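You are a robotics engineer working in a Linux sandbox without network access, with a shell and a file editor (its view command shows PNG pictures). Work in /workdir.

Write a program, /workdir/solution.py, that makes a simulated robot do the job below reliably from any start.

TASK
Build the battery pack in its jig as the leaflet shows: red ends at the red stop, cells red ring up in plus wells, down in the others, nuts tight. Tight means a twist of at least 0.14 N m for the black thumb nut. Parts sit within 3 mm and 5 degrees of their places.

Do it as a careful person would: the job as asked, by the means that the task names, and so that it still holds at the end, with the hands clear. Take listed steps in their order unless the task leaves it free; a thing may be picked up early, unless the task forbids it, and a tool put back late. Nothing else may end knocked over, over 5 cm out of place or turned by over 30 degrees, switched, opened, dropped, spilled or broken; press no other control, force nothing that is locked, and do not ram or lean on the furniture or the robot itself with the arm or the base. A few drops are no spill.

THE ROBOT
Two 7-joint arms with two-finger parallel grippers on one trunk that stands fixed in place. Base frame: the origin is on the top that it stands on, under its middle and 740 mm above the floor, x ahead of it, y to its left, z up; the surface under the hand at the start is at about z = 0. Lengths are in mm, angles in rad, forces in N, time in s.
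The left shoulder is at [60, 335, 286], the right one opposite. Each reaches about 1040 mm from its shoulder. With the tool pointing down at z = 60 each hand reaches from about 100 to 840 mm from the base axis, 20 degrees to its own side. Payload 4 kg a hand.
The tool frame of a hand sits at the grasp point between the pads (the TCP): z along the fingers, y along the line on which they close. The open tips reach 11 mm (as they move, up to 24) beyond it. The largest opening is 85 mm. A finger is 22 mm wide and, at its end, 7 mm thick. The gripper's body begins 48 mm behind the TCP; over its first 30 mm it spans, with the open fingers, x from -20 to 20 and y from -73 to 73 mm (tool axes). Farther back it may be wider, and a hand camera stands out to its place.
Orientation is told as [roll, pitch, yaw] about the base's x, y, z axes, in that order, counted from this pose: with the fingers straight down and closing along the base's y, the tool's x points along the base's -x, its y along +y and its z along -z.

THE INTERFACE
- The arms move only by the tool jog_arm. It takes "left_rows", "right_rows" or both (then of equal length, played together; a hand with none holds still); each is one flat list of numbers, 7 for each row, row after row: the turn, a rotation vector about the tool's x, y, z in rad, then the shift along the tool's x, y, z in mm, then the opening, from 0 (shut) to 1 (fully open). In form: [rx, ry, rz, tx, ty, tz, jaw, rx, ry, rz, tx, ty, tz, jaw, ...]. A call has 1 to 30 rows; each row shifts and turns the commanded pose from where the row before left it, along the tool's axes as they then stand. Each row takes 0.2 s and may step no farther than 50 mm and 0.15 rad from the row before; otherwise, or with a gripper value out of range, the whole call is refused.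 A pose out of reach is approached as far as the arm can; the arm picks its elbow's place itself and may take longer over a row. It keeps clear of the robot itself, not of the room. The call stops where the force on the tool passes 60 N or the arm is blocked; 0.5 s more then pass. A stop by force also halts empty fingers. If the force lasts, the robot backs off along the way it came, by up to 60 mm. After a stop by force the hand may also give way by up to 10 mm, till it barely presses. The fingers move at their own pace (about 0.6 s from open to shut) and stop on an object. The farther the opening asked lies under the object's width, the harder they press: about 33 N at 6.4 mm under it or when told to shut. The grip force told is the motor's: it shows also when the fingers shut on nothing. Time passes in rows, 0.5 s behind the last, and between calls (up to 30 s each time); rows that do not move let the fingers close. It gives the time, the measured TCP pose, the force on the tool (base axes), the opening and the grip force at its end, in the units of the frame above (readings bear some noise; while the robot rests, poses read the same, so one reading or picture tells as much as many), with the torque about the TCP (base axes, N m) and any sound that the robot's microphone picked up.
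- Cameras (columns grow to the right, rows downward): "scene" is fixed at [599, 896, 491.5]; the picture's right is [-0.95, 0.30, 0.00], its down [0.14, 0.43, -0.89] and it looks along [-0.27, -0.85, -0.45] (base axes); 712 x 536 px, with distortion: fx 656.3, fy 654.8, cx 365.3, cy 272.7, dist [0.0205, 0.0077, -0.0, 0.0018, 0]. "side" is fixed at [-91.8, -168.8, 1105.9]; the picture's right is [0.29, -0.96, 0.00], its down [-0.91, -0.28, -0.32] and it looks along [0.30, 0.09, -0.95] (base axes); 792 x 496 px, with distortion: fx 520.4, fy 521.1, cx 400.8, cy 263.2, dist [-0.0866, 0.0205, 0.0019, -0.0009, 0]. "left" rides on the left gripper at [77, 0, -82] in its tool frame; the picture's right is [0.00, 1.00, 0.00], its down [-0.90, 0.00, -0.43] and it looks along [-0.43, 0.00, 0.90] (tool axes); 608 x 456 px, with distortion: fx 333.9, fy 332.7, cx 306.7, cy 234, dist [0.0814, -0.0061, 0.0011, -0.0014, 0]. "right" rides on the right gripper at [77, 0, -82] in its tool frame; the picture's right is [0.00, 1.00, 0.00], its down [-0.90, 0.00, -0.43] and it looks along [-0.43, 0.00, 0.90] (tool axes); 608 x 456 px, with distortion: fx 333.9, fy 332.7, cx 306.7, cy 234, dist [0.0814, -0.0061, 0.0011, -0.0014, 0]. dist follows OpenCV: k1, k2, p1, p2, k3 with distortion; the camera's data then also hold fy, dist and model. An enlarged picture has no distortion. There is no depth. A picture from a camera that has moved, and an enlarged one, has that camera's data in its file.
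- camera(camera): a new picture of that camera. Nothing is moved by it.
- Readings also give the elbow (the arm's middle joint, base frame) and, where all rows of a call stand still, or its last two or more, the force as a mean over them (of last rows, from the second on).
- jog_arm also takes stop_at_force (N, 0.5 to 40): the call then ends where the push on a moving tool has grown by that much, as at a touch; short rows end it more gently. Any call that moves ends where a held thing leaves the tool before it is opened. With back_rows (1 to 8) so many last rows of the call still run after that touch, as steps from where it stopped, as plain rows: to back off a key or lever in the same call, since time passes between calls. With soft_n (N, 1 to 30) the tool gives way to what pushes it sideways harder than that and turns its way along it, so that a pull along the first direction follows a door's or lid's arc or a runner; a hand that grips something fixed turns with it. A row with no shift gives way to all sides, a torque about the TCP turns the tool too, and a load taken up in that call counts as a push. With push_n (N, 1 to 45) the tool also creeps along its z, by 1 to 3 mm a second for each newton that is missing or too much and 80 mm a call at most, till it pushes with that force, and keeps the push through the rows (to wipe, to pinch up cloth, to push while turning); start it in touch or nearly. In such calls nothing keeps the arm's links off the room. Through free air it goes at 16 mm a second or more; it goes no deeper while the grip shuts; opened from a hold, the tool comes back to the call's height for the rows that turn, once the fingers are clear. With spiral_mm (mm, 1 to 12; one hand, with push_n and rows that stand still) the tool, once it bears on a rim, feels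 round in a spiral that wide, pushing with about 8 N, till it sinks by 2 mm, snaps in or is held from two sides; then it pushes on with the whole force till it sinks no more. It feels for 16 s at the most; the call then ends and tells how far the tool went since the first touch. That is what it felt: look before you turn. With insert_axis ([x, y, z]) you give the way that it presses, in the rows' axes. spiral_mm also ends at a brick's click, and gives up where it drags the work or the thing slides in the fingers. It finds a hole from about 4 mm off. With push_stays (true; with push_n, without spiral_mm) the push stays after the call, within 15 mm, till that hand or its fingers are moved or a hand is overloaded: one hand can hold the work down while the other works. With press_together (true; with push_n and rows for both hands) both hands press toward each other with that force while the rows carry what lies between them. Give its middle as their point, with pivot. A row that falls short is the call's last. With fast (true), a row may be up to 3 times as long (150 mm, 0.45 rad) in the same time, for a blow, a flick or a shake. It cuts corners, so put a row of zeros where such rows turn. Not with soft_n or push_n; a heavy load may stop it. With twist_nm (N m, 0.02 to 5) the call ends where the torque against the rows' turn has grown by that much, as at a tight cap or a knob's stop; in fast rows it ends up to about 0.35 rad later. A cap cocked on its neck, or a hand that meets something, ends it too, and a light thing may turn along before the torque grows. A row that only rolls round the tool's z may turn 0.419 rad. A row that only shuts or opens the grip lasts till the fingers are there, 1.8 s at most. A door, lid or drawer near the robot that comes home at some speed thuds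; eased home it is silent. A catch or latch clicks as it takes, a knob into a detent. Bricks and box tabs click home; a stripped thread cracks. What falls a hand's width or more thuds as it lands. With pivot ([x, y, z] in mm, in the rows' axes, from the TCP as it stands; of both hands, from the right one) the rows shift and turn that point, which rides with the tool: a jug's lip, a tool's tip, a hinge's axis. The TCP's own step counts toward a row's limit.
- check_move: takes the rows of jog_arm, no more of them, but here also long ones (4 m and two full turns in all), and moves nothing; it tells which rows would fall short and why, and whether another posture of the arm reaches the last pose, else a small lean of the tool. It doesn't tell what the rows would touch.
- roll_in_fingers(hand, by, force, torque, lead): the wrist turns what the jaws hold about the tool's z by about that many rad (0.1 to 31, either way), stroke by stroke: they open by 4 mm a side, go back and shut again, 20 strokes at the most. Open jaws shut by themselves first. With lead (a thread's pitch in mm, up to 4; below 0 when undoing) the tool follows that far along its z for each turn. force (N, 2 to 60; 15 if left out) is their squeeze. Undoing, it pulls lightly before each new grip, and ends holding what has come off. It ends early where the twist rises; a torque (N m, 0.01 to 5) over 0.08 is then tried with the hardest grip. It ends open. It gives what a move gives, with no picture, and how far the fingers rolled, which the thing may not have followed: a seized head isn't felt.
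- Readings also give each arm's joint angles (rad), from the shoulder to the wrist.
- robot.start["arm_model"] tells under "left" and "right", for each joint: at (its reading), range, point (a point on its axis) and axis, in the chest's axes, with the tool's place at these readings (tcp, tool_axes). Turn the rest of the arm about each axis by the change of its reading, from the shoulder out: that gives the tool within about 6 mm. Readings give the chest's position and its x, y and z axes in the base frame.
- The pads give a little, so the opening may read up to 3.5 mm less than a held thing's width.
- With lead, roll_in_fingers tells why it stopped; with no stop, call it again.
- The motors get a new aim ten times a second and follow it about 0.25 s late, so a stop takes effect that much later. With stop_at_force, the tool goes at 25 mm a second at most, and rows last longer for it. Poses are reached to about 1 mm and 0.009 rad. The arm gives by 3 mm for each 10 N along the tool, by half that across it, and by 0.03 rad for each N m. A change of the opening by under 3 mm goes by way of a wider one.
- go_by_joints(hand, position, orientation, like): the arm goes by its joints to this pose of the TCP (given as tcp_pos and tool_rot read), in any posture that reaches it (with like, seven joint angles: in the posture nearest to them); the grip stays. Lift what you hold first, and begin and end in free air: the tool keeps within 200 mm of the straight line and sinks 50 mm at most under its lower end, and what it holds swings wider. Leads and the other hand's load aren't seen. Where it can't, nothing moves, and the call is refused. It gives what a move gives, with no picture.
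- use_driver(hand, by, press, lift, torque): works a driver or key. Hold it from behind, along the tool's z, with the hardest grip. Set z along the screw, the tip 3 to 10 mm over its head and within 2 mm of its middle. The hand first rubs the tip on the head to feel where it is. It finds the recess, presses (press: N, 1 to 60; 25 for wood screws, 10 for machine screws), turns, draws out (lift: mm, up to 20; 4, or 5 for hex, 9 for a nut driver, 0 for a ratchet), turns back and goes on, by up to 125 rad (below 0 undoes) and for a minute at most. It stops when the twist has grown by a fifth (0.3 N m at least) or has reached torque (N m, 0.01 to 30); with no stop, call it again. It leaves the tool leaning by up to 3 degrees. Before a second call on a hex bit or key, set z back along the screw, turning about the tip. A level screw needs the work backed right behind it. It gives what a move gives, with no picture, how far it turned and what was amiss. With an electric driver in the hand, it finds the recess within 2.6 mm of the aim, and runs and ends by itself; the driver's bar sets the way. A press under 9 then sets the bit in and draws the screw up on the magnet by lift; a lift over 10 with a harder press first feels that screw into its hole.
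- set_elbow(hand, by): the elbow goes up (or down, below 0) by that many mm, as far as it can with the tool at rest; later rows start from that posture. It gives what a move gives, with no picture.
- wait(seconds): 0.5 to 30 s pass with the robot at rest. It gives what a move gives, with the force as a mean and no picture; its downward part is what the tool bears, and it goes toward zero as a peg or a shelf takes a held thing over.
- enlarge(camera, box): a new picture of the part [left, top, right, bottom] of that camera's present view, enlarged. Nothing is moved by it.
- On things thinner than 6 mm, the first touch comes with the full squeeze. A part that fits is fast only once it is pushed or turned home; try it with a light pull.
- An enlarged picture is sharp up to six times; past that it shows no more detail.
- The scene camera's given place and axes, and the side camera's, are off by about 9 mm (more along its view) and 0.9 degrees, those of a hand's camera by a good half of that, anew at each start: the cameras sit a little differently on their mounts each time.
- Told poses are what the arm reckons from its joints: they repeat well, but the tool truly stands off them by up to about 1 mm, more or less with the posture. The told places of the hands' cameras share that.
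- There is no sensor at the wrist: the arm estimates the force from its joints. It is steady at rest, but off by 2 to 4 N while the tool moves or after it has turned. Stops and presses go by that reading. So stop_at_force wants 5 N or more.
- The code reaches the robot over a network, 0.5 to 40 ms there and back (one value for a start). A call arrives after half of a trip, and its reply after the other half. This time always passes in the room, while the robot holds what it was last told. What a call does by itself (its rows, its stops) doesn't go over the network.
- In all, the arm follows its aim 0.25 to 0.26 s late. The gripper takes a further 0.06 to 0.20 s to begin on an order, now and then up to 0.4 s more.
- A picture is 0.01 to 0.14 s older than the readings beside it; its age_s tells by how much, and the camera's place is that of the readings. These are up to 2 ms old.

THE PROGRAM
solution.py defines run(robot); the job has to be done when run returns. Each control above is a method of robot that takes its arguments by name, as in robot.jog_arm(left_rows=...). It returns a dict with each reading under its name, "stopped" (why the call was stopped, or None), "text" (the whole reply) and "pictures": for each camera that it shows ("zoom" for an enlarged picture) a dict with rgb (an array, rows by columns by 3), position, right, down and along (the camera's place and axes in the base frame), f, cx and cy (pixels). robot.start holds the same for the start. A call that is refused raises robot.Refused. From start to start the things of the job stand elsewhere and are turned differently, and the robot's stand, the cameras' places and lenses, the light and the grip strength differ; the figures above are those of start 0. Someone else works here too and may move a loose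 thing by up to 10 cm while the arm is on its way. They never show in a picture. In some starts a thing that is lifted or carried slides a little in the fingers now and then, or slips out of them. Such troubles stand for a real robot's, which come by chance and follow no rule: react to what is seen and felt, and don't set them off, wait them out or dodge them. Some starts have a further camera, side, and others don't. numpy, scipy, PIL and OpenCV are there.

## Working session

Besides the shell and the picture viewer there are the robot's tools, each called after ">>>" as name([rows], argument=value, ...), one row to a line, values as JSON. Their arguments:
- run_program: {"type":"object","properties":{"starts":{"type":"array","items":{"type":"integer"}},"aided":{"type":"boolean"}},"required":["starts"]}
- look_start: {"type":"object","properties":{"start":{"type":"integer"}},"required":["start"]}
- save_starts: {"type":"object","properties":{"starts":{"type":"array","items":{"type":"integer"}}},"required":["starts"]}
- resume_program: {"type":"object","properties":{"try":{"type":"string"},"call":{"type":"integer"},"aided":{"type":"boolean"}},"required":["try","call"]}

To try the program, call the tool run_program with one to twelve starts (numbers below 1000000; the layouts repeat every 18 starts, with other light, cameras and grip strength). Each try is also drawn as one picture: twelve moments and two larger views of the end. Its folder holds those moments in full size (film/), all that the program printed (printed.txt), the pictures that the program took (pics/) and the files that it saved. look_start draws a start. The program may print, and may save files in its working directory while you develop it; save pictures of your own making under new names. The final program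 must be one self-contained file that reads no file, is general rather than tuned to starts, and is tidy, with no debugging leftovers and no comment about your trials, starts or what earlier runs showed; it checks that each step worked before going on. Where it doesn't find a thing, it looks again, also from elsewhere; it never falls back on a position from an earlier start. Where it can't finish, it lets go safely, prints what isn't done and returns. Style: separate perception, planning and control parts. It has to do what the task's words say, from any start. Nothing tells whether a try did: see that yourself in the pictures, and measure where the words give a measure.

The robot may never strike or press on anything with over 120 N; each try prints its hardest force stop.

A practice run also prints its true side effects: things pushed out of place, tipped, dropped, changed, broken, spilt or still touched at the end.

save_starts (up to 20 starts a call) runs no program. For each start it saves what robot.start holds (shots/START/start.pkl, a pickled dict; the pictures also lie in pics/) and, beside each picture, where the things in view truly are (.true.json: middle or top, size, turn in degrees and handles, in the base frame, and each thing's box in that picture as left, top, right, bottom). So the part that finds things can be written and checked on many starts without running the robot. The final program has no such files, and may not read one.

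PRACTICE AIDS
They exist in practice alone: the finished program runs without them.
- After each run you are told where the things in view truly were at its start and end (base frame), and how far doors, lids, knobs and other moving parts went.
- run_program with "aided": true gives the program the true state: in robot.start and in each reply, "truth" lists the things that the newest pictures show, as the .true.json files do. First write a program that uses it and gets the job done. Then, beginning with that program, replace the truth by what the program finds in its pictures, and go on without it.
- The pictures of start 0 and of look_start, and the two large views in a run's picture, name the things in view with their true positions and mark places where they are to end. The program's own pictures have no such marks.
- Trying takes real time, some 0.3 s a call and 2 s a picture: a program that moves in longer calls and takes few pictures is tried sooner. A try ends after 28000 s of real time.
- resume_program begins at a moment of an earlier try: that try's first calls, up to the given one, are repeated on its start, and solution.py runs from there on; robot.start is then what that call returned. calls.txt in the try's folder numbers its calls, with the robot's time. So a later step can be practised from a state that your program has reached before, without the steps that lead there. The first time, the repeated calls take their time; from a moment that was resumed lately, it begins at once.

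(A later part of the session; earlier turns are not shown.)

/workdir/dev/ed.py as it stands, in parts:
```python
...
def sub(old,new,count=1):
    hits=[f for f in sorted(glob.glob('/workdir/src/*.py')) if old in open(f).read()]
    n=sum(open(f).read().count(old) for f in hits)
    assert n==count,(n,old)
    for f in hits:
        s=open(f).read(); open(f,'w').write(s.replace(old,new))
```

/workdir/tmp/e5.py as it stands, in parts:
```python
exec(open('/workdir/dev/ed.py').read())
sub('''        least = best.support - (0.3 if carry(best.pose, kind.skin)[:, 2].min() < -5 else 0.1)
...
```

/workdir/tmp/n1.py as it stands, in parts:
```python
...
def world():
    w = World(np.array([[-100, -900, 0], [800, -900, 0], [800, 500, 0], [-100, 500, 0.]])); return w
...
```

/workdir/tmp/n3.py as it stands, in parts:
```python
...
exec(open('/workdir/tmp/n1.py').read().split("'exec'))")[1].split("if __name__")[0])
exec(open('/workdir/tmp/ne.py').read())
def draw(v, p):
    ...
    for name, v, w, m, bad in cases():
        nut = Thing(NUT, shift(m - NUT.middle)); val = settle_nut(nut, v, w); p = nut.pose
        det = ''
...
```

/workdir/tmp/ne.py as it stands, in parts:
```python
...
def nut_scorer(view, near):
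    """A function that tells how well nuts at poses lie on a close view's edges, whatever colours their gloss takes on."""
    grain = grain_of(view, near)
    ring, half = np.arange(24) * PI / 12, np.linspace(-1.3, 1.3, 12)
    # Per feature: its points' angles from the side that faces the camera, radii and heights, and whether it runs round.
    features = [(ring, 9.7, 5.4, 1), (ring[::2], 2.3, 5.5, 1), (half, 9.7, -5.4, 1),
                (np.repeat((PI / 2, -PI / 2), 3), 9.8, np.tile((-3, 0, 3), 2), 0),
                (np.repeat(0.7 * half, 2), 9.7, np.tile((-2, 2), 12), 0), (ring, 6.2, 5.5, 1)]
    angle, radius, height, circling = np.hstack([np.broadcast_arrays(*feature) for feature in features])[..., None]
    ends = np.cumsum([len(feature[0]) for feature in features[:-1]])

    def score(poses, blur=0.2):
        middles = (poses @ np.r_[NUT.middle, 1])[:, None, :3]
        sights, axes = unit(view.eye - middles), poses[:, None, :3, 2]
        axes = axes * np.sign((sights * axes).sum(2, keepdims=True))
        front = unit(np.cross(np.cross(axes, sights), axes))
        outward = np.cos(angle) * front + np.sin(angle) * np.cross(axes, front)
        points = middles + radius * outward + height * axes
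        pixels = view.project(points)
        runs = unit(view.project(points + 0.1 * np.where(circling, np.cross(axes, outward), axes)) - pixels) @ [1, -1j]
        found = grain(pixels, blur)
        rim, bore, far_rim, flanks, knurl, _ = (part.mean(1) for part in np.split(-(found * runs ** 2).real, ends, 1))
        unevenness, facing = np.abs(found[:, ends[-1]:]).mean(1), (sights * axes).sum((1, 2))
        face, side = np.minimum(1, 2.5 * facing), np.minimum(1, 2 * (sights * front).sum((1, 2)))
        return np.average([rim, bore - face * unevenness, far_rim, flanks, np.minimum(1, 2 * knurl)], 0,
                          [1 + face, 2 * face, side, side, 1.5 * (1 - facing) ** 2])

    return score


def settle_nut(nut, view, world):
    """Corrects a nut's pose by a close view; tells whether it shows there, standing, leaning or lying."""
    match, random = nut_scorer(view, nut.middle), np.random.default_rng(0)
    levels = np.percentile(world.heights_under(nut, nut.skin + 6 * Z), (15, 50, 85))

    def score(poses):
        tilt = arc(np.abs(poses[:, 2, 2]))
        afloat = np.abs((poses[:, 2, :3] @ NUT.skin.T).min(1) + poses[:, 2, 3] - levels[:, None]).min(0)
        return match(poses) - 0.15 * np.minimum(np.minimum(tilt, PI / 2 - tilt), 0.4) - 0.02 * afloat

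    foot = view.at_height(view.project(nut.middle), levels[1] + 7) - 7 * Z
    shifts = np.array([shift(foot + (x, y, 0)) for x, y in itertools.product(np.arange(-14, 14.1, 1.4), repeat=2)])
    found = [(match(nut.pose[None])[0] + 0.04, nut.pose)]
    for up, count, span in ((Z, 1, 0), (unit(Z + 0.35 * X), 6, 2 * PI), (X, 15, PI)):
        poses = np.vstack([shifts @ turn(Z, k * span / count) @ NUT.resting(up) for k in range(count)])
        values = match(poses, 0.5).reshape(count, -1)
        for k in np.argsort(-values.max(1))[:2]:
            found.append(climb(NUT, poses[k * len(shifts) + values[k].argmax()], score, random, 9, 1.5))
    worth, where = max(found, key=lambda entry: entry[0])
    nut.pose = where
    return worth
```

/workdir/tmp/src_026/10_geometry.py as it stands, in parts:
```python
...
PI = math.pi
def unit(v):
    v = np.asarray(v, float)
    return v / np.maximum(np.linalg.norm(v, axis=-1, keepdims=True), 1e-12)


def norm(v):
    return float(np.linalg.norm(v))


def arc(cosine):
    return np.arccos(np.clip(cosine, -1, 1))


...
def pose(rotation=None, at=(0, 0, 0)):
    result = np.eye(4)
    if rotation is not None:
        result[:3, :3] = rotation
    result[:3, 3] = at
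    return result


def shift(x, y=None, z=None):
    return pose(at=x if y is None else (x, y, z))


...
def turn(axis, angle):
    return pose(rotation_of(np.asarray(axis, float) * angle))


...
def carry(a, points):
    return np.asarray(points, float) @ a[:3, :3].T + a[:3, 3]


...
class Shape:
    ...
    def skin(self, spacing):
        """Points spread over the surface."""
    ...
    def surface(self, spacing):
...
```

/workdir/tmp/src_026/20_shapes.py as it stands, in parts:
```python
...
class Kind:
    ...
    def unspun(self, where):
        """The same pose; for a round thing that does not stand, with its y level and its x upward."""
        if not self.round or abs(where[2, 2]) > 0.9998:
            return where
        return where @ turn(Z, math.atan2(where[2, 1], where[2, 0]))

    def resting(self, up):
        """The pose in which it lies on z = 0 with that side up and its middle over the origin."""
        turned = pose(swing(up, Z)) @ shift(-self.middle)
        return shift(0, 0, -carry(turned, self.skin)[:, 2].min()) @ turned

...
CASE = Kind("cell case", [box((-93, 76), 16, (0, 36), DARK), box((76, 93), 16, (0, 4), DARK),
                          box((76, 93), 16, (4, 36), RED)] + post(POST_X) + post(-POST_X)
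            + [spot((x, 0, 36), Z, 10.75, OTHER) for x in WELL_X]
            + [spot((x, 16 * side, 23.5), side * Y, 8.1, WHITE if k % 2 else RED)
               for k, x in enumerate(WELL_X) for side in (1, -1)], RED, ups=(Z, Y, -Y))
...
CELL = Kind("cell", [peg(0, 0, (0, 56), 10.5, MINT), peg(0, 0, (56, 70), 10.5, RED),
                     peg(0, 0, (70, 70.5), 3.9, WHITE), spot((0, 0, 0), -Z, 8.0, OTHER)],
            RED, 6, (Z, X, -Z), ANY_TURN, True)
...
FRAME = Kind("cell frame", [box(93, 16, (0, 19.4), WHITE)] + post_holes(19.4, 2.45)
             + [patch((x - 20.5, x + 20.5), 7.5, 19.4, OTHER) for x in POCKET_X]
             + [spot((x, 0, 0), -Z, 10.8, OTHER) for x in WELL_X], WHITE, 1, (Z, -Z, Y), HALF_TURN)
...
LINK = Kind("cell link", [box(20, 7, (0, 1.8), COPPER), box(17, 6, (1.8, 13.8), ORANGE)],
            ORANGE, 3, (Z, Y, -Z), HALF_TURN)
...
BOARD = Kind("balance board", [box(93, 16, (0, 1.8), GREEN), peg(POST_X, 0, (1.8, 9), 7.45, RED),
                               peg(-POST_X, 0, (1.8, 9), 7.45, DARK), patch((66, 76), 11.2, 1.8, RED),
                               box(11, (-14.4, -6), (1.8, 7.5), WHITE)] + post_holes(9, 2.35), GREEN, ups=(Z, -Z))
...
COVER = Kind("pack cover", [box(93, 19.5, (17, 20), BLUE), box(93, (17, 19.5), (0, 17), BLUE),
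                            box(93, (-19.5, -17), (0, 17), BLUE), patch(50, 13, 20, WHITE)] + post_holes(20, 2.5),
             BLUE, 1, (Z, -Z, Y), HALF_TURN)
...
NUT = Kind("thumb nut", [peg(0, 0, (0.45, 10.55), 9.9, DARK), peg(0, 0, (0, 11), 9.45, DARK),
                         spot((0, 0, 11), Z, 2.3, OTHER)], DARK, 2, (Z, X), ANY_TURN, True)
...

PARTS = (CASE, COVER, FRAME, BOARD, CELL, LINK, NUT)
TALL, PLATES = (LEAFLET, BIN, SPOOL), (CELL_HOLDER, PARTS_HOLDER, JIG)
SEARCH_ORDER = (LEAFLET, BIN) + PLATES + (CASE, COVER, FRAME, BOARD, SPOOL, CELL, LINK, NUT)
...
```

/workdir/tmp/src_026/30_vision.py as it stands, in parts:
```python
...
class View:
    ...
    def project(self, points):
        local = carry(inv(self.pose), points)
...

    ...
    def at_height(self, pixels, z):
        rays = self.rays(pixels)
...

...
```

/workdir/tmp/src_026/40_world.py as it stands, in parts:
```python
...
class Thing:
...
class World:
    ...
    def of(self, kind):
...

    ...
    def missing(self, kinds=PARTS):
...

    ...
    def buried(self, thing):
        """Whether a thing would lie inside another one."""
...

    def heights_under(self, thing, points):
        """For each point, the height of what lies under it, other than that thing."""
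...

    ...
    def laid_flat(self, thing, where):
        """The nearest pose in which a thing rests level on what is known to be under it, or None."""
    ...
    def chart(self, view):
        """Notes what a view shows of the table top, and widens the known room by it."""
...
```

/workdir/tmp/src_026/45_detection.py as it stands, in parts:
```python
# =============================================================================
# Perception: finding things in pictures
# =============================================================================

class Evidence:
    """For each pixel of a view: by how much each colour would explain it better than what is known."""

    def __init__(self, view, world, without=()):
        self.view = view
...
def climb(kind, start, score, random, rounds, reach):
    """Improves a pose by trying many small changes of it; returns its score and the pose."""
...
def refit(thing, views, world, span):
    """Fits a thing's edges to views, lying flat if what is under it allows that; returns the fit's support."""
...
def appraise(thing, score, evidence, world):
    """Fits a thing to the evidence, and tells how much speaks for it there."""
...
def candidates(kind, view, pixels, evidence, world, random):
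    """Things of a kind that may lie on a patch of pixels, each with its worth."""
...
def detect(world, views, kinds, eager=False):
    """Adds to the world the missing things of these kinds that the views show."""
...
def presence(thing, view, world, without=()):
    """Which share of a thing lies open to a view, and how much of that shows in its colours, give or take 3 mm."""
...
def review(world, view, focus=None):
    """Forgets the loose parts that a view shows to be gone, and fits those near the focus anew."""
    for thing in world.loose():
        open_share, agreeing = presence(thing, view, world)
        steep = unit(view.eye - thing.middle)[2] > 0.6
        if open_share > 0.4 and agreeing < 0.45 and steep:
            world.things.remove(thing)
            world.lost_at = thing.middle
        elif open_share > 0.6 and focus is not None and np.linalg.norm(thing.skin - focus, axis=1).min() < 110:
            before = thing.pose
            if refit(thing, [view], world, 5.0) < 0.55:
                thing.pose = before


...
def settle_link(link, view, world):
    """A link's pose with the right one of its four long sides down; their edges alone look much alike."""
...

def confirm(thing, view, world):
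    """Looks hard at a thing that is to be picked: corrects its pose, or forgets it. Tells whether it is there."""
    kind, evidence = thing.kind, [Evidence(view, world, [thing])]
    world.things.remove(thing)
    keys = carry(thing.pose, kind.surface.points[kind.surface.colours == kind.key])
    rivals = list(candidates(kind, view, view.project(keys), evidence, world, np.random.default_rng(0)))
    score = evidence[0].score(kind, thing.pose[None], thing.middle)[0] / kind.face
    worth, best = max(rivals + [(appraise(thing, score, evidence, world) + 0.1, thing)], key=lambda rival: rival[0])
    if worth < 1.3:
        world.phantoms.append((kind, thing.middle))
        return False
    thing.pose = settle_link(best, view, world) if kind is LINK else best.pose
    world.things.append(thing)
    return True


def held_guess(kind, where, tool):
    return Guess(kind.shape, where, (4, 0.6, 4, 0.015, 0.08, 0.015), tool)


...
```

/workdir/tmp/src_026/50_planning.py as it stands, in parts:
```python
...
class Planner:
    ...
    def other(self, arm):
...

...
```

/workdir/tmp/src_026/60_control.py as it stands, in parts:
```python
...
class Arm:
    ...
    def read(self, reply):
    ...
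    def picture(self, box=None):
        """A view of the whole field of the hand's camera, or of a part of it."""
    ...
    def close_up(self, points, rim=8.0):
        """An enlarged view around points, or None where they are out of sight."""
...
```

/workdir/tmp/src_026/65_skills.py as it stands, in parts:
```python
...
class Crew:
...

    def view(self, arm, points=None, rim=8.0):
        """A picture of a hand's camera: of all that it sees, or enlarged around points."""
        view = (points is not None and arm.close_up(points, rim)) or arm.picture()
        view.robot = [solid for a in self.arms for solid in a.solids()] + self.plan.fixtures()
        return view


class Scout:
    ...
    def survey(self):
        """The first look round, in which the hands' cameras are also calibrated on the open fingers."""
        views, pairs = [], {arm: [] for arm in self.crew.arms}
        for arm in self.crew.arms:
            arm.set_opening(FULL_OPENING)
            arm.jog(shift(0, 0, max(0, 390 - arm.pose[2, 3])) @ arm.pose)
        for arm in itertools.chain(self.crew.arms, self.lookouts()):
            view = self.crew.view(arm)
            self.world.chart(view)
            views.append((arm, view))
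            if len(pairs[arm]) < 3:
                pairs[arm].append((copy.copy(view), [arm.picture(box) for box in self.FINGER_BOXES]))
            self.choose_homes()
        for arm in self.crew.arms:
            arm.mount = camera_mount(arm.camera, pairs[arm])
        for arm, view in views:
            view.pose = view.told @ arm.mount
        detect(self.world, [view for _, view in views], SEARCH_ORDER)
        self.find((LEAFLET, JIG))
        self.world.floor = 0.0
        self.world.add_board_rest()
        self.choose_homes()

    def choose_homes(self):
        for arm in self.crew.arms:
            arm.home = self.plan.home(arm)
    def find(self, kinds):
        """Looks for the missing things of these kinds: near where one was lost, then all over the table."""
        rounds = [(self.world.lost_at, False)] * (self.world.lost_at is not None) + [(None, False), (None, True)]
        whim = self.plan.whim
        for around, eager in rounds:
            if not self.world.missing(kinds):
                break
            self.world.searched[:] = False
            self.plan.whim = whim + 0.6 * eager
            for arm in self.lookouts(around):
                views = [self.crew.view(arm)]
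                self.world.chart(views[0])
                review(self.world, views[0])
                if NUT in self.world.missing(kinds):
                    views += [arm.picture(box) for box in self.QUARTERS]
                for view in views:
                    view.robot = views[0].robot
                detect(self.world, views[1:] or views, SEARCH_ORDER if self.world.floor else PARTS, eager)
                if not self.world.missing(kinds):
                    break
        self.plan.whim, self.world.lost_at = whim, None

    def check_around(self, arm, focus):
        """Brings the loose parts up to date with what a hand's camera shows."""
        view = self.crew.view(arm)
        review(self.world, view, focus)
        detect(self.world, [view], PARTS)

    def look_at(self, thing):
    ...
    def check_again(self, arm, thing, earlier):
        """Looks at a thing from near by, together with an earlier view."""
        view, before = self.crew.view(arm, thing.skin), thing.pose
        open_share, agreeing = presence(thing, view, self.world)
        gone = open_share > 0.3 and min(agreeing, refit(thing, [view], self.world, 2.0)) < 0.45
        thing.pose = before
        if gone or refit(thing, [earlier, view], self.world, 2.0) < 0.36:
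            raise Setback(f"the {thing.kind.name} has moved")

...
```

View /workdir/tmp/a.png

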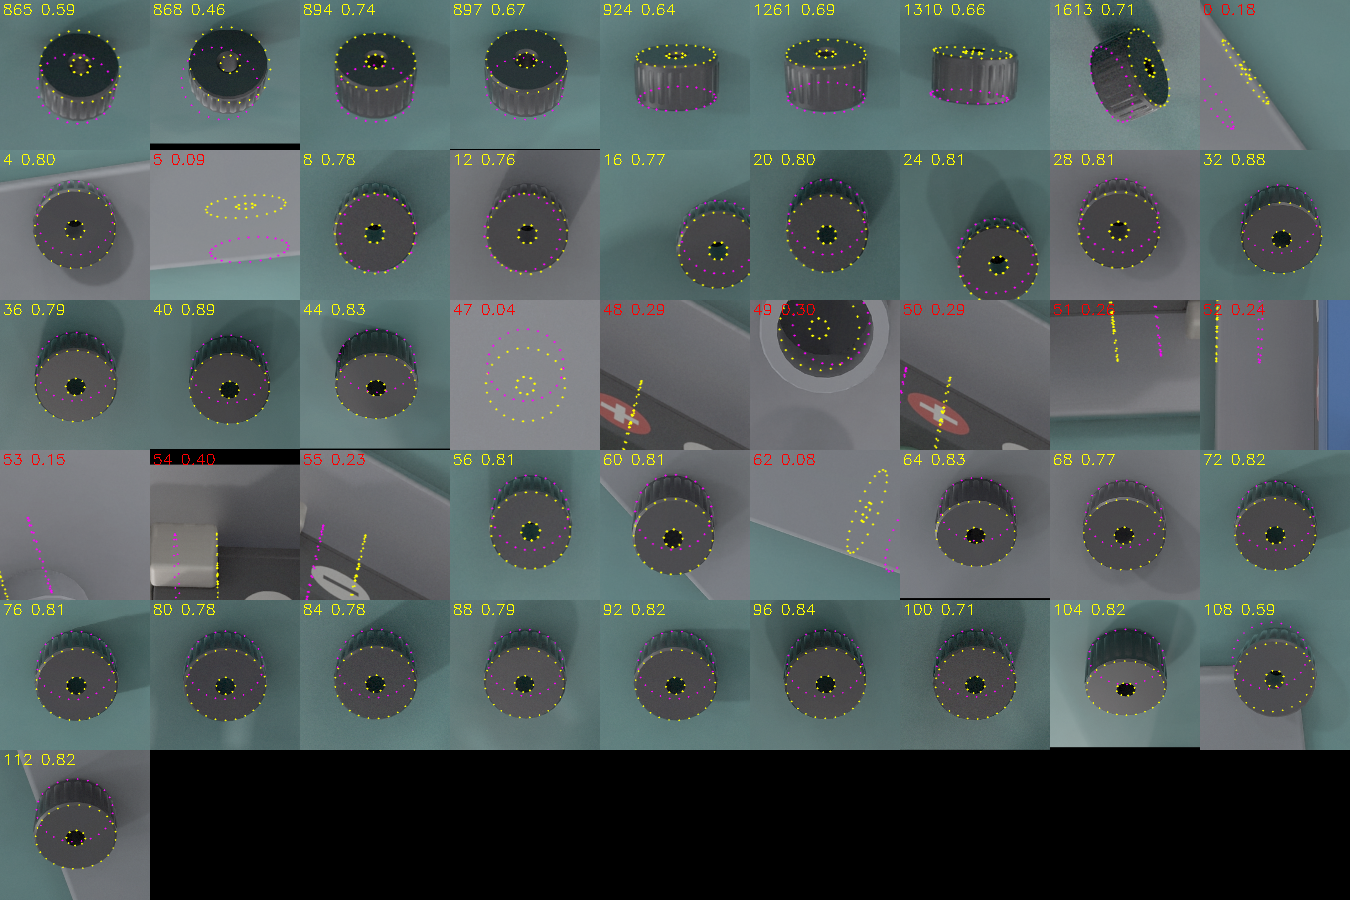

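```bash
cd /workdir && python3 - <<'P'
exec(open('dev/ed.py').read())
ne=open('tmp/ne.py').read()
head=ne[:ne.index('def settle_nut')]
head=head.replace('''    """A function that tells how well nuts at poses lie on a close view's edges, whatever colours their gloss takes on."""''','''    """A function that tells how well nuts at poses lie on a close view's edges; their gloss takes on any colour."""''')
new=head+'''def settle_nut(nut, view, world):
    """Corrects a nut's pose by a close view, be it standing, leaning or lying; tells how plainly it shows there."""
    match, random, before = nut_scorer(view, nut.middle), np.random.default_rng(0), nut.pose
    levels = np.percentile(world.heights_under(nut, nut.skin + 6 * Z), (15, 50, 85))

    def score(poses):
        tilt = arc(np.abs(poses[:, 2, 2]))
        afloat = np.abs((poses[:, 2, :3] @ NUT.skin.T).min(1) + poses[:, 2, 3] + np.sin(tilt) - levels[:, None])
        return match(poses) - 0.15 * np.minimum(np.minimum(tilt, PI / 2 - tilt), 0.4) - 0.02 * afloat.min(0)

    foot = view.at_height(view.project(nut.middle), levels[1] + 7) - 7 * Z
    shifts = np.array([shift(foot + (x, y, 0)) for x, y in itertools.product(np.arange(-14, 14.1, 1.4), repeat=2)])
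    starts = [before]
    for up, count, span in ((Z, 1, 0), (unit(Z + 0.35 * X), 6, 2 * PI), (X, 15, PI)):
        poses = np.array([shifts @ turn(Z, k * span / count) @ NUT.resting(up) for k in range(count)])
        values = np.array([match(batch, 0.5) for batch in poses])
        starts += [poses[k, values[k].argmax()] for k in np.argsort(-values.max(1))[:2]]
    worth, where = max((climb(NUT, start, score, random, 9, 1.5) for start in starts), key=lambda entry: entry[0])
    if (where[2, 2] if abs(where[2, 2]) > 0.5 else where[:3, 2] @ before[:3, 2]) < 0:
        where = where @ shift(NUT.middle) @ turn(X, PI) @ shift(-NUT.middle)
    nut.pose = where
    refit(nut, [view], world, 1.5)
    if match(nut.pose[None])[0] < worth - 0.08:
        nut.pose = NUT.unspun(where)
    return worth


def nut_suspects(world, views):
    """Nuts on the dark patches that nothing known explains, the likeliest in size first."""
    blobs = [(abs(math.log(area / (0.25 * NUT.key_area))), view, pixels.mean(0))
             for view in views for area, pixels in Evidence(view, world).blobs(NUT, world)]
    found = []
    for _, view, pixel in sorted(blobs, key=lambda blob: blob[0]):
        spot = view.at_height(pixel, world.levels(view, pixel)[-1] + 3)
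        if all(norm(spot - other.middle) > 14 for other in found + world.of(NUT)):
            found.append(Thing(NUT, shift(spot - NUT.middle)))
    return found


def rematch(thing, view, world):
    """Searches a close view for the best pose of a thing near its own; tells whether that is good enough."""
    kind, evidence = thing.kind, [Evidence(view, world)]
    keys = carry(thing.pose, kind.surface.points[kind.surface.colours == kind.key])
    rivals = list(candidates(kind, view, view.project(keys), evidence, world, np.random.default_rng(0)))
    score = evidence[0].score(kind, thing.pose[None], thing.middle)[0] / kind.face
    worth, best = max(rivals + [(appraise(thing, score, evidence, world) + 0.1, thing)], key=lambda rival: rival[0])
    if worth > 1.3:
        thing.pose = settle_link(best, view, world) if kind is LINK else best.pose
    return worth > 1.3


def confirm(thing, view, world):
    """Looks hard at a thing that is to be picked: corrects its pose, or forgets it. Tells whether it is there."""
    world.things.remove(thing)
    spot = thing.middle
    there = settle_nut(thing, view, world) > NUT_SHOWS if thing.kind is NUT else rematch(thing, view, world)
    if there:
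        world.things.append(thing)
    else:
        world.phantoms.append((thing.kind, spot))
    return there


def unmoved(thing, view, earlier, world):
    """Fits a thing to a view from near by, and to an earlier one. Tells whether it is still there."""
    if thing.kind is NUT:
        return settle_nut(thing, view, world) > NUT_SHOWS - 0.1
    before = thing.pose
    open_share, agreeing = presence(thing, view, world)
    gone = open_share > 0.3 and min(agreeing, refit(thing, [view], world, 2.0)) < 0.45
    thing.pose = before
    return not gone and refit(thing, [earlier, view], world, 2.0) > 0.36


'''
s=open('src/45_detection.py').read()
a,b=s.index('def confirm('),s.index('def held_guess')
open('src/45_detection.py','w').write(s[:a]+new+s[b:])
sub('''# Perception: finding things in pictures
# =============================================================================

''','''# Perception: finding things in pictures
# =============================================================================

NUT_SHOWS = 0.5                      # the least share of its edges that a nut shows in a close view


''')
sub('''        if open_share > 0.4 and agreeing < 0.45 and steep:''','''        if open_share > 0.4 and agreeing < (0.2 if thing.kind is NUT else 0.45) and steep:''')
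sub('''        view, before = self.crew.view(arm, thing.skin), thing.pose
        open_share, agreeing = presence(thing, view, self.world)
        gone = open_share > 0.3 and min(agreeing, refit(thing, [view], self.world, 2.0)) < 0.45
        thing.pose = before
        if gone or refit(thing, [earlier, view], self.world, 2.0) < 0.36:
''','''        if not unmoved(thing, self.crew.view(arm, thing.skin), earlier, self.world):
''')
sub('''                views = [self.crew.view(arm)]
                self.world.chart(views[0])
                review(self.world, views[0])
                if NUT in self.world.missing(kinds):
                    views += [arm.picture(box) for box in self.QUARTERS]
                for view in views:
                    view.robot = views[0].robot
                detect(self.world, views[1:] or views, SEARCH_ORDER if self.world.floor else PARTS, eager)
                if not self.world.missing(kinds):
                    break
        self.plan.whim, self.world.lost_at = whim, None
''','''                view = self.crew.view(arm)
                self.world.chart(view)
                review(self.world, view)
                detect(self.world, [view], SEARCH_ORDER[:-1] if self.world.floor else BIG_PARTS, eager)
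                if NUT in self.world.missing(kinds):
                    self.spot_nuts(arm, [self.crew.view(arm, box=box) for box in self.QUARTERS], 12)
                if not self.world.missing(kinds):
                    break
        self.plan.whim, self.world.lost_at = whim, None

    def spot_nuts(self, arm, views, most):
        """Looks closely at so many of the patches in views that may be a missing nut."""
        for nut in nut_suspects(self.world, views)[:most]:
            if (self.world.missing([NUT]) and not self.world.buried(nut)
                    and settle_nut(nut, self.crew.view(arm, nut.skin, 20.0), self.world) > NUT_SHOWS + 0.03
                    and not self.world.buried(nut)):
                self.world.things.append(nut)
''')
sub('''        detect(self.world, [view], PARTS)
''','''        detect(self.world, [view], BIG_PARTS)
        if self.world.missing([NUT]):
            self.spot_nuts(arm, [view], 4)
''')
sub('''    def view(self, arm, points=None, rim=8.0):
        """A picture of a hand's camera: of all that it sees, or enlarged around points."""
        view = (points is not None and arm.close_up(points, rim)) or arm.picture()
''','''    def view(self, arm, points=None, rim=8.0, box=None):
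        """A picture of a hand's camera: of all that it sees, of a box in that, or enlarged around points."""
        view = (points is not None and arm.close_up(points, rim)) or arm.picture(box)
''')
sub('''PARTS = (CASE, COVER, FRAME, BOARD, CELL, LINK, NUT)
''','''BIG_PARTS = (CASE, COVER, FRAME, BOARD, CELL, LINK)
PARTS = BIG_PARTS + (NUT,)
''')
sub('''            if (self.world.missing([NUT]) and not self.world.buried(nut)
                    and settle_nut(nut, self.crew.view(arm, nut.skin, 20.0), self.world) > NUT_SHOWS + 0.03
                    and not self.world.buried(nut)):
                self.world.things.append(nut)
''','''            view = self.world.missing([NUT]) and self.crew.view(arm, nut.skin, 20.0)
            if view and settle_nut(nut, view, self.world) > NUT_SHOWS + 0.03 and not self.world.buried(nut):
                self.world.things.append(nut)
''')
P
sed -i '/tmp\/ne.py/d' tmp/n3.py
cat >> tmp/n3.py <<'P'
P
OMP_NUM_THREADS=1 python3 tmp/n3.py > tmp/n3.txt; head -30 tmp/n3.txt; grep BAD tmp/n3.txt | sort -k3 -n | tail -3; grep -v BAD tmp/n3.txt | sort -k2 -n | head -6; grep -v BAD tmp/n3.txt | grep -v '\^0 ' | tail -n +9; tail -1 tmp/n3.txt
```

```text
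865  0.57 thumb nut@[119.9 -44.3   8.8]^90 [1.9 1.7 1.8] 
868  0.50 thumb nut@[120.  -46.9   5.8]^99 [ 0.  -0.9 -1.2] 
894  0.73 thumb nut@[128.3  12.6   9.4]^90 [0.3 0.6 1.4] 
897  0.66 thumb nut@[127.8  11.2   6.7]^86 [-0.2 -0.8 -1.3] 
924  0.63 thumb nut@[149.2  33.8  16.8]^90 [1.2 1.8 7.8] 
1261  0.68 thumb nut@[149.6  34.5   9.9]^90 [0.6 0.5 0.9] 
1310  0.68 thumb nut@[135.1   9.6   9.4]^84 [ 1.1 -0.4  0.4] 
1613  0.70 thumb nut@[139.5  18.8   9.7]^90 [-0.5 -1.2  0.7] 
0 BAD 0.18 thumb nut@[ 240.6 -160.5    9. ]^86 [-0.1 12.1 -2.2] 
1  0.78 thumb nut@[206.1 -81.   11.2]^0 [-0.8 -1.   0. ] 
2  0.79 thumb nut@[205.7 -80.9  11.2]^0 [-0.4  0.1  0. ] 
3  0.79 thumb nut@[112.5 -73.9  13.8]^0 [-2.8 -0.2 -1.1] 
4  0.80 thumb nut@[112.9 -73.7  11.3]^0 [-0.5 -0.3  0.1] 
5 BAD 0.10 thumb nut@[113.6 -81.6  16.7]^70 [ 0.4 -8.   5.6] 
6  0.73 thumb nut@[ 161.8 -149.1   11.4]^0 [-2.8  0.9  0.1] 
7  0.77 thumb nut@[ 161.5 -149.    11.5]^1 [-0.3  0.1  0.1] 
8  0.79 thumb nut@[214.9  61.    5.4]^0 [-0.5 -0.2  0. ] 
9  0.78 thumb nut@[214.6  61.3   5.7]^2 [-0.3  0.3  0.2] 
10  0.80 thumb nut@[309.4 338.9  14.3]^0 [-0.1 -0.9  3.6] 
11  0.79 thumb nut@[309.7 338.8  13.9]^1 [ 0.3 -0.1 -0.4] 
12  0.77 thumb nut@[223.2 251.2  11.3]^3 [-0.6 -0.8 -0.1] 
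13  0.76 thumb nut@[224.5 251.9  13.8]^0 [1.1 0.6 2.4] 
14  0.66 thumb nut@[119.5 382.    5.4]^0 [-0.4 -0.1  0. ] 
15  0.75 thumb nut@[119.9 382.1   6.1]^2 [0.4 0.1 0.7] 
16  0.78 thumb nut@[147.3  11.    5.4]^0 [ 6.6 -9.6  0. ] 
17  0.78 thumb nut@[147.7  12.2   7.6]^1 [0.4 1.1 2.1] 
18  0.81 thumb nut@[210.  237.9   8. ]^17 [ 0.9 -2.   2.4] 
19  0.80 thumb nut@[209.3 239.    7.7]^0 [-0.3  0.6  2.2] 
20  0.80 thumb nut@[437.6 141.9   5.5]^0 [-0.2 -0.5  0.1] 
21  0.82 thumb nut@[437.9 141.7   5.6]^0 [ 0.3 -0.2  0.1] 
50 BAD 0.29 thumb nut@[ 369.5 -271.5   17.1]^88 [-13.1   8.4   6.4] 
49 BAD 0.30 thumb nut@[463.1 -29.5  13.9]^19 [13.4  2.9  4. ] 
54 BAD 0.38 thumb nut@[ 377.1 -228.6   18. ]^90 [-13.7   7.4   0. ] 
38.6597626209259
868  0.50 thumb nut@[120.  -46.9   5.8]^99 [ 0.  -0.9 -1.2] 
865  0.57 thumb nut@[119.9 -44.3   8.8]^90 [1.9 1.7 1.8] 
108  0.60 thumb nut@[214.8 655.5   9.5]^31 [ 1.  -0.4 -1.8] 
924  0.63 thumb nut@[149.2  33.8  16.8]^90 [1.2 1.8 7.8] 
14  0.66 thumb nut@[119.5 382.    5.4]^0 [-0.4 -0.1  0. ] 
7  0.77 thumb nut@[ 161.5 -149.    11.5]^1 [-0.3  0.1  0.1] 
9  0.78 thumb nut@[214.6  61.3   5.7]^2 [-0.3  0.3  0.2] 
11  0.79 thumb nut@[309.7 338.8  13.9]^1 [ 0.3 -0.1 -0.4] 
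12  0.77 thumb nut@[223.2 251.2  11.3]^3 [-0.6 -0.8 -0.1] 
15  0.75 thumb nut@[119.9 382.1   6.1]^2 [0.4 0.1 0.7] 
17  0.78 thumb nut@[147.7  12.2   7.6]^1 [0.4 1.1 2.1] 
18  0.81 thumb nut@[210.  237.9   8. ]^17 [ 0.9 -2.   2.4] 
27  0.78 thumb nut@[582.6  19.8   7.7]^1 [1.1 0.7 2.1] 
36  0.83 thumb nut@[138.8  -2.9   5.8]^1 [-0.3 -0.1  0.3] 
37  0.82 thumb nut@[ 311.1 -126.5   10.5]^2 [ 0.4  0.7 -0.7] 
59  0.80 thumb nut@[180.4  20.1   7.5]^1 [0.5 0.7 2.1] 
66  0.82 thumb nut@[180.6  20.8   7.3]^1 [0.2 0.7 1.8] 
68  0.78 thumb nut@[324.  505.6  13.5]^1 [-0.9  0.7  2.1] 
74  0.74 thumb nut@[133.  327.4   6.2]^3 [ 0.2 -0.3  0.7] 
76  0.83 thumb nut@[239.3  61.1   5.7]^2 [ 0.  -0.1  0.2] 
80  0.75 thumb nut@[481.5 108.7   5.6]^2 [-0.3  0.2  0.1] 
81  0.78 thumb nut@[255.6  81.9  11.7]^4 [-0.5  0.4  0.4] 
87  0.77 thumb nut@[479.1  81.1   6.2]^5 [-0.8 -0.1  0.7] 
90  0.77 thumb nut@[146.6 356.1   5.8]^1 [-0.1  0.1  0.3] 
94  0.80 thumb nut@[118.4 -25.5  14.4]^1 [ 1.6 -1.3  1.3] 
98  0.76 thumb nut@[67.6 41.6  5.7]^1 [-0.1  0.4  0.1] 
99  0.67 thumb nut@[497.9 -99.3   8. ]^17 [-1.  -0.1  2.5] 
100  0.73 thumb nut@[498.8 -99.1   5.6]^2 [0.1 0.5 0.1] 
102  0.83 thumb nut@[281.9 576.9  11.5]^2 [0.2 0.3 0.3] 
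104  0.83 thumb nut@[151.  353.6   5.6]^1 [-1.7  0.5 -2.4] 
105  0.74 thumb nut@[476.9 141.3   3.9]^17 [-1.7 -0.8 -1.5] 
107  0.77 thumb nut@[213.8 656.3  11.2]^26 [ 0.1 -0.2  1.4] 
108  0.60 thumb nut@[214.8 655.5   9.5]^31 [ 1.  -0.4 -1.8] 
109  0.77 thumb nut@[477.8  59.7   8.1]^18 [-0.7 -0.1  2.7] 
110  0.79 thumb nut@[479.6  60.    7.6]^1 [ 0.5  0.1 -0.3] 
113  0.75 thumb nut@[478.8  62.    8. ]^19 [-0.4  1.2  2.5] 
114  0.76 thumb nut@[479.2  61.1   5.6]^2 [0.3 0.1 0.1] 
38.6597626209259
38.6597626209259
```

```bash
cd /workdir && python3 - <<'P'
exec(open('dev/ed.py').read())
s=open('src/45_detection.py').read()
a,b=s.index('def settle_nut('),s.index('def nut_suspects')
new='''def settle_nut(nut, views, world):
    """Fits a nut to close views, be it standing, leaning or lying; tells how plainly it shows in the last one."""
    view, before, middle, random = views[-1], nut.pose, nut.middle, np.random.default_rng(0)
    match, levels = nut_scorer(view, middle), np.percentile(world.heights_under(nut, nut.skin + 6 * Z), (5, 50, 95))
    leaning_cost = 0.15 if np.ptp(levels) > 2 else 0.6

    def score(poses):
        tilt = arc(np.abs(poses[:, 2, 2]))
        afloat = np.abs((poses[:, 2, :3] @ NUT.skin.T).min(1) + poses[:, 2, 3] - levels[:, None]).min(0)
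        return (match(poses) - leaning_cost * np.minimum(np.minimum(tilt, PI / 2 - tilt), 0.4)
                - 0.04 * np.maximum(afloat - 1, 0))

    foot = view.at_height(view.project(middle), levels[1] + 7) - 7 * Z
    shifts = np.array([shift(foot + (x, y, 0)) for x, y in itertools.product(np.arange(-14, 14.1, 1.4), repeat=2)])
    starts = [before]
    for up, count, span in ((Z, 1, 0), (unit(Z + 0.35 * X), 6, 2 * PI), (X, 15, PI)):
        poses = np.array([shifts @ turn(Z, k * span / count) @ NUT.resting(up) for k in range(count)])
        values = np.array([match(batch, 0.5) for batch in poses])
        starts += [poses[k, values[k].argmax()] for k in np.argsort(-values.max(1))[:2]]
    worth, where = max((climb(NUT, start, score, random, 9, 1.5) for start in starts), key=lambda entry: entry[0])
    refit(nut, views, world, 3.0)
    if nut.pose[2, 2] < 0.7 or score(nut.pose[None])[0] < worth - 0.12:
        if (where[2, 2] if abs(where[2, 2]) > 0.5 else where[:3, 2] @ before[:3, 2]) < 0:
            where = where @ shift(NUT.middle) @ turn(X, PI) @ shift(-NUT.middle)
        flat = world.laid_flat(nut, where)
        nut.pose = NUT.unspun(where if flat is None or arc(flat[:3, 2] @ where[:3, 2]) > 0.12 else flat)
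    return worth


'''
open('src/45_detection.py','w').write(s[:a]+new+s[b:])
sub('settle_nut(thing, view, world) > NUT_SHOWS if','settle_nut(thing, [view], world) > NUT_SHOWS if')
sub('settle_nut(thing, view, world) > NUT_SHOWS - 0.1','settle_nut(thing, [earlier, view], world) > NUT_SHOWS - 0.1')
sub('settle_nut(nut, view, self.world)','settle_nut(nut, [view], self.world)')
P
sed -i 's/settle_nut(nut, v, w)/settle_nut(nut, [v], w)/' tmp/n3.py
OMP_NUM_THREADS=1 python3 tmp/n3.py > tmp/n3.txt; head -9 tmp/n3.txt; grep BAD tmp/n3.txt | sort -k3 -n | tail -3; grep -v BAD tmp/n3.txt | sort -k2 -n | head -6; echo; grep -v BAD tmp/n3.txt | grep -v ' \(5\.[3-7]\|11\.[1-7]\)\]\^0 ' | tail -n +9; tail -1 tmp/n3.txt
```

```text
865  0.57 thumb nut@[120.5 -43.5   9.7]^90 [2.5 2.5 2.7] 
868  0.50 thumb nut@[125.6 -39.5   9.7]^90 [5.6 6.5 2.7] 
894  0.74 thumb nut@[128.5  13.1   9.7]^90 [0.5 1.1 1.7] 
897  0.65 thumb nut@[129.5  14.5   9.7]^90 [1.5 2.5 1.7] 
924  0.64 thumb nut@[148.2  31.8   9.7]^90 [ 0.2 -0.2  0.7] 
1261  0.68 thumb nut@[149.4  34.3   9.7]^90 [0.4 0.3 0.7] 
1310  0.64 thumb nut@[134.8   9.2   9.7]^90 [ 0.8 -0.8  0.7] 
1613  0.71 thumb nut@[139.   19.4   9.7]^90 [-1.  -0.6  0.7] 
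0 BAD 0.18 thumb nut@[ 242.1 -160.5   15.6]^90 [ 1.4 12.1  4.4] 
50 BAD 0.29 thumb nut@[ 369.7 -271.5   17.3]^90 [-12.9   8.4   6.6] 
49 BAD 0.31 thumb nut@[463.1 -29.3  15. ]^20 [13.4  3.1  5.1] 
54 BAD 0.39 thumb nut@[ 375.7 -228.7   18.4]^89 [-15.1   7.3   0.4] 
58.834617376327515
868  0.50 thumb nut@[125.6 -39.5   9.7]^90 [5.6 6.5 2.7] 
865  0.57 thumb nut@[120.5 -43.5   9.7]^90 [2.5 2.5 2.7] 
108  0.61 thumb nut@[213.2 655.1   8.9]^21 [-0.6 -0.8 -2.4] 
1310  0.64 thumb nut@[134.8   9.2   9.7]^90 [ 0.8 -0.8  0.7] 
924  0.64 thumb nut@[148.2  31.8   9.7]^90 [ 0.2 -0.2  0.7] 

7  0.75 thumb nut@[ 161.5 -149.    11.5]^1 [-0.3  0.1  0.1] 
10  0.80 thumb nut@[309.4 338.9  14.3]^0 [-0.1 -0.9  3.6] 
11  0.79 thumb nut@[309.7 338.7  13.9]^1 [ 0.3 -0.2 -0.4] 
12  0.76 thumb nut@[223.2 251.2  11.4]^3 [-0.6 -0.8 -0. ] 
27  0.80 thumb nut@[581.6  19.2   5.6]^2 [0.1 0.1 0. ] 
28  0.80 thumb nut@[276.8  -5.3  11. ]^0 [-1.5  1.8  3.7] 
29  0.77 thumb nut@[276.7  -5.4  11. ]^0 [-0.1 -0.1  0. ] 
30  0.82 thumb nut@[277.6  -6.7  11. ]^0 [ 0.9 -1.3  0. ] 
36  0.83 thumb nut@[139.4  -3.4   7.5]^1 [ 0.3 -0.6  2. ] 
43  0.79 thumb nut@[147.2 280.1   5.5]^2 [-0.5  0.  -0. ] 
61  0.87 thumb nut@[180.8 441.8  14.7]^0 [2.7 2.5 3.2] 
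63  0.76 thumb nut@[248.2 378.8  13.5]^0 [1.9 0.5 2.2] 
68  0.78 thumb nut@[324.  505.6  13.5]^1 [-0.9  0.7  2.1] 
82  0.77 thumb nut@[255.1  83.2  13.6]^0 [-0.6  1.4  2.2] 
86  0.82 thumb nut@[ 73.5 237.8   7.4]^0 [ 1.3 -1.2  1.9] 
90  0.79 thumb nut@[147. 356.   6.]^2 [0.3 0.  0.5] 
93  0.81 thumb nut@[116.7 -24.2  13. ]^0 [ 0.5 -0.7  1.9] 
98  0.74 thumb nut@[67.6 41.7  5.7]^1 [-0.1  0.5  0.1] 
103  0.84 thumb nut@[152.7 353.1   8.1]^0 [0.8 0.5 2.7] 
104  0.84 thumb nut@[153.  353.    7.6]^0 [ 0.3 -0.1 -0.4] 
107  0.77 thumb nut@[213.8 656.2  11. ]^26 [ 0.1 -0.3  1.2] 
108  0.61 thumb nut@[213.2 655.1   8.9]^21 [-0.6 -0.8 -2.4] 
58.834617376327515
58.834617376327515
```

```bash
cd /workdir; ls; ls src; wc -l src/*; cat dev/build.sh; ls runs | tail -20
```

```text
dev
pics
runs
shots
solution.py
src
start0
tmp
10_geometry.py
20_shapes.py
30_vision.py
40_world.py
45_detection.py
50_planning.py
60_control.py
65_skills.py
68_handler.py
70_job.py
   289 src/10_geometry.py
   246 src/20_shapes.py
   276 src/30_vision.py
   167 src/40_world.py
   497 src/45_detection.py
   571 src/50_planning.py
   174 src/60_control.py
   229 src/65_skills.py
   285 src/68_handler.py
   141 src/70_job.py
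  2875 total
#!/bin/bash
# usage: dev/build.sh [extra files]  -> solution.py
cd /workdir; python3 - "$@" <<'P'
import sys,glob
fs=sorted(glob.glob('src/*.py'))+sys.argv[1:]
open('solution.py','w').write('\n\n\n'.join(open(f).read().strip('\n') for f in fs)+'\n')
P
020_start21
021_start23
021_start25
022_start26
022_start28
022_start29
022_start30
023_start29
024_start31
024_start32
024_start33
024_start35
025_start37
025_start42
025_start45
025_start52
026_start65
026_start77
026_start78
026_start87
```

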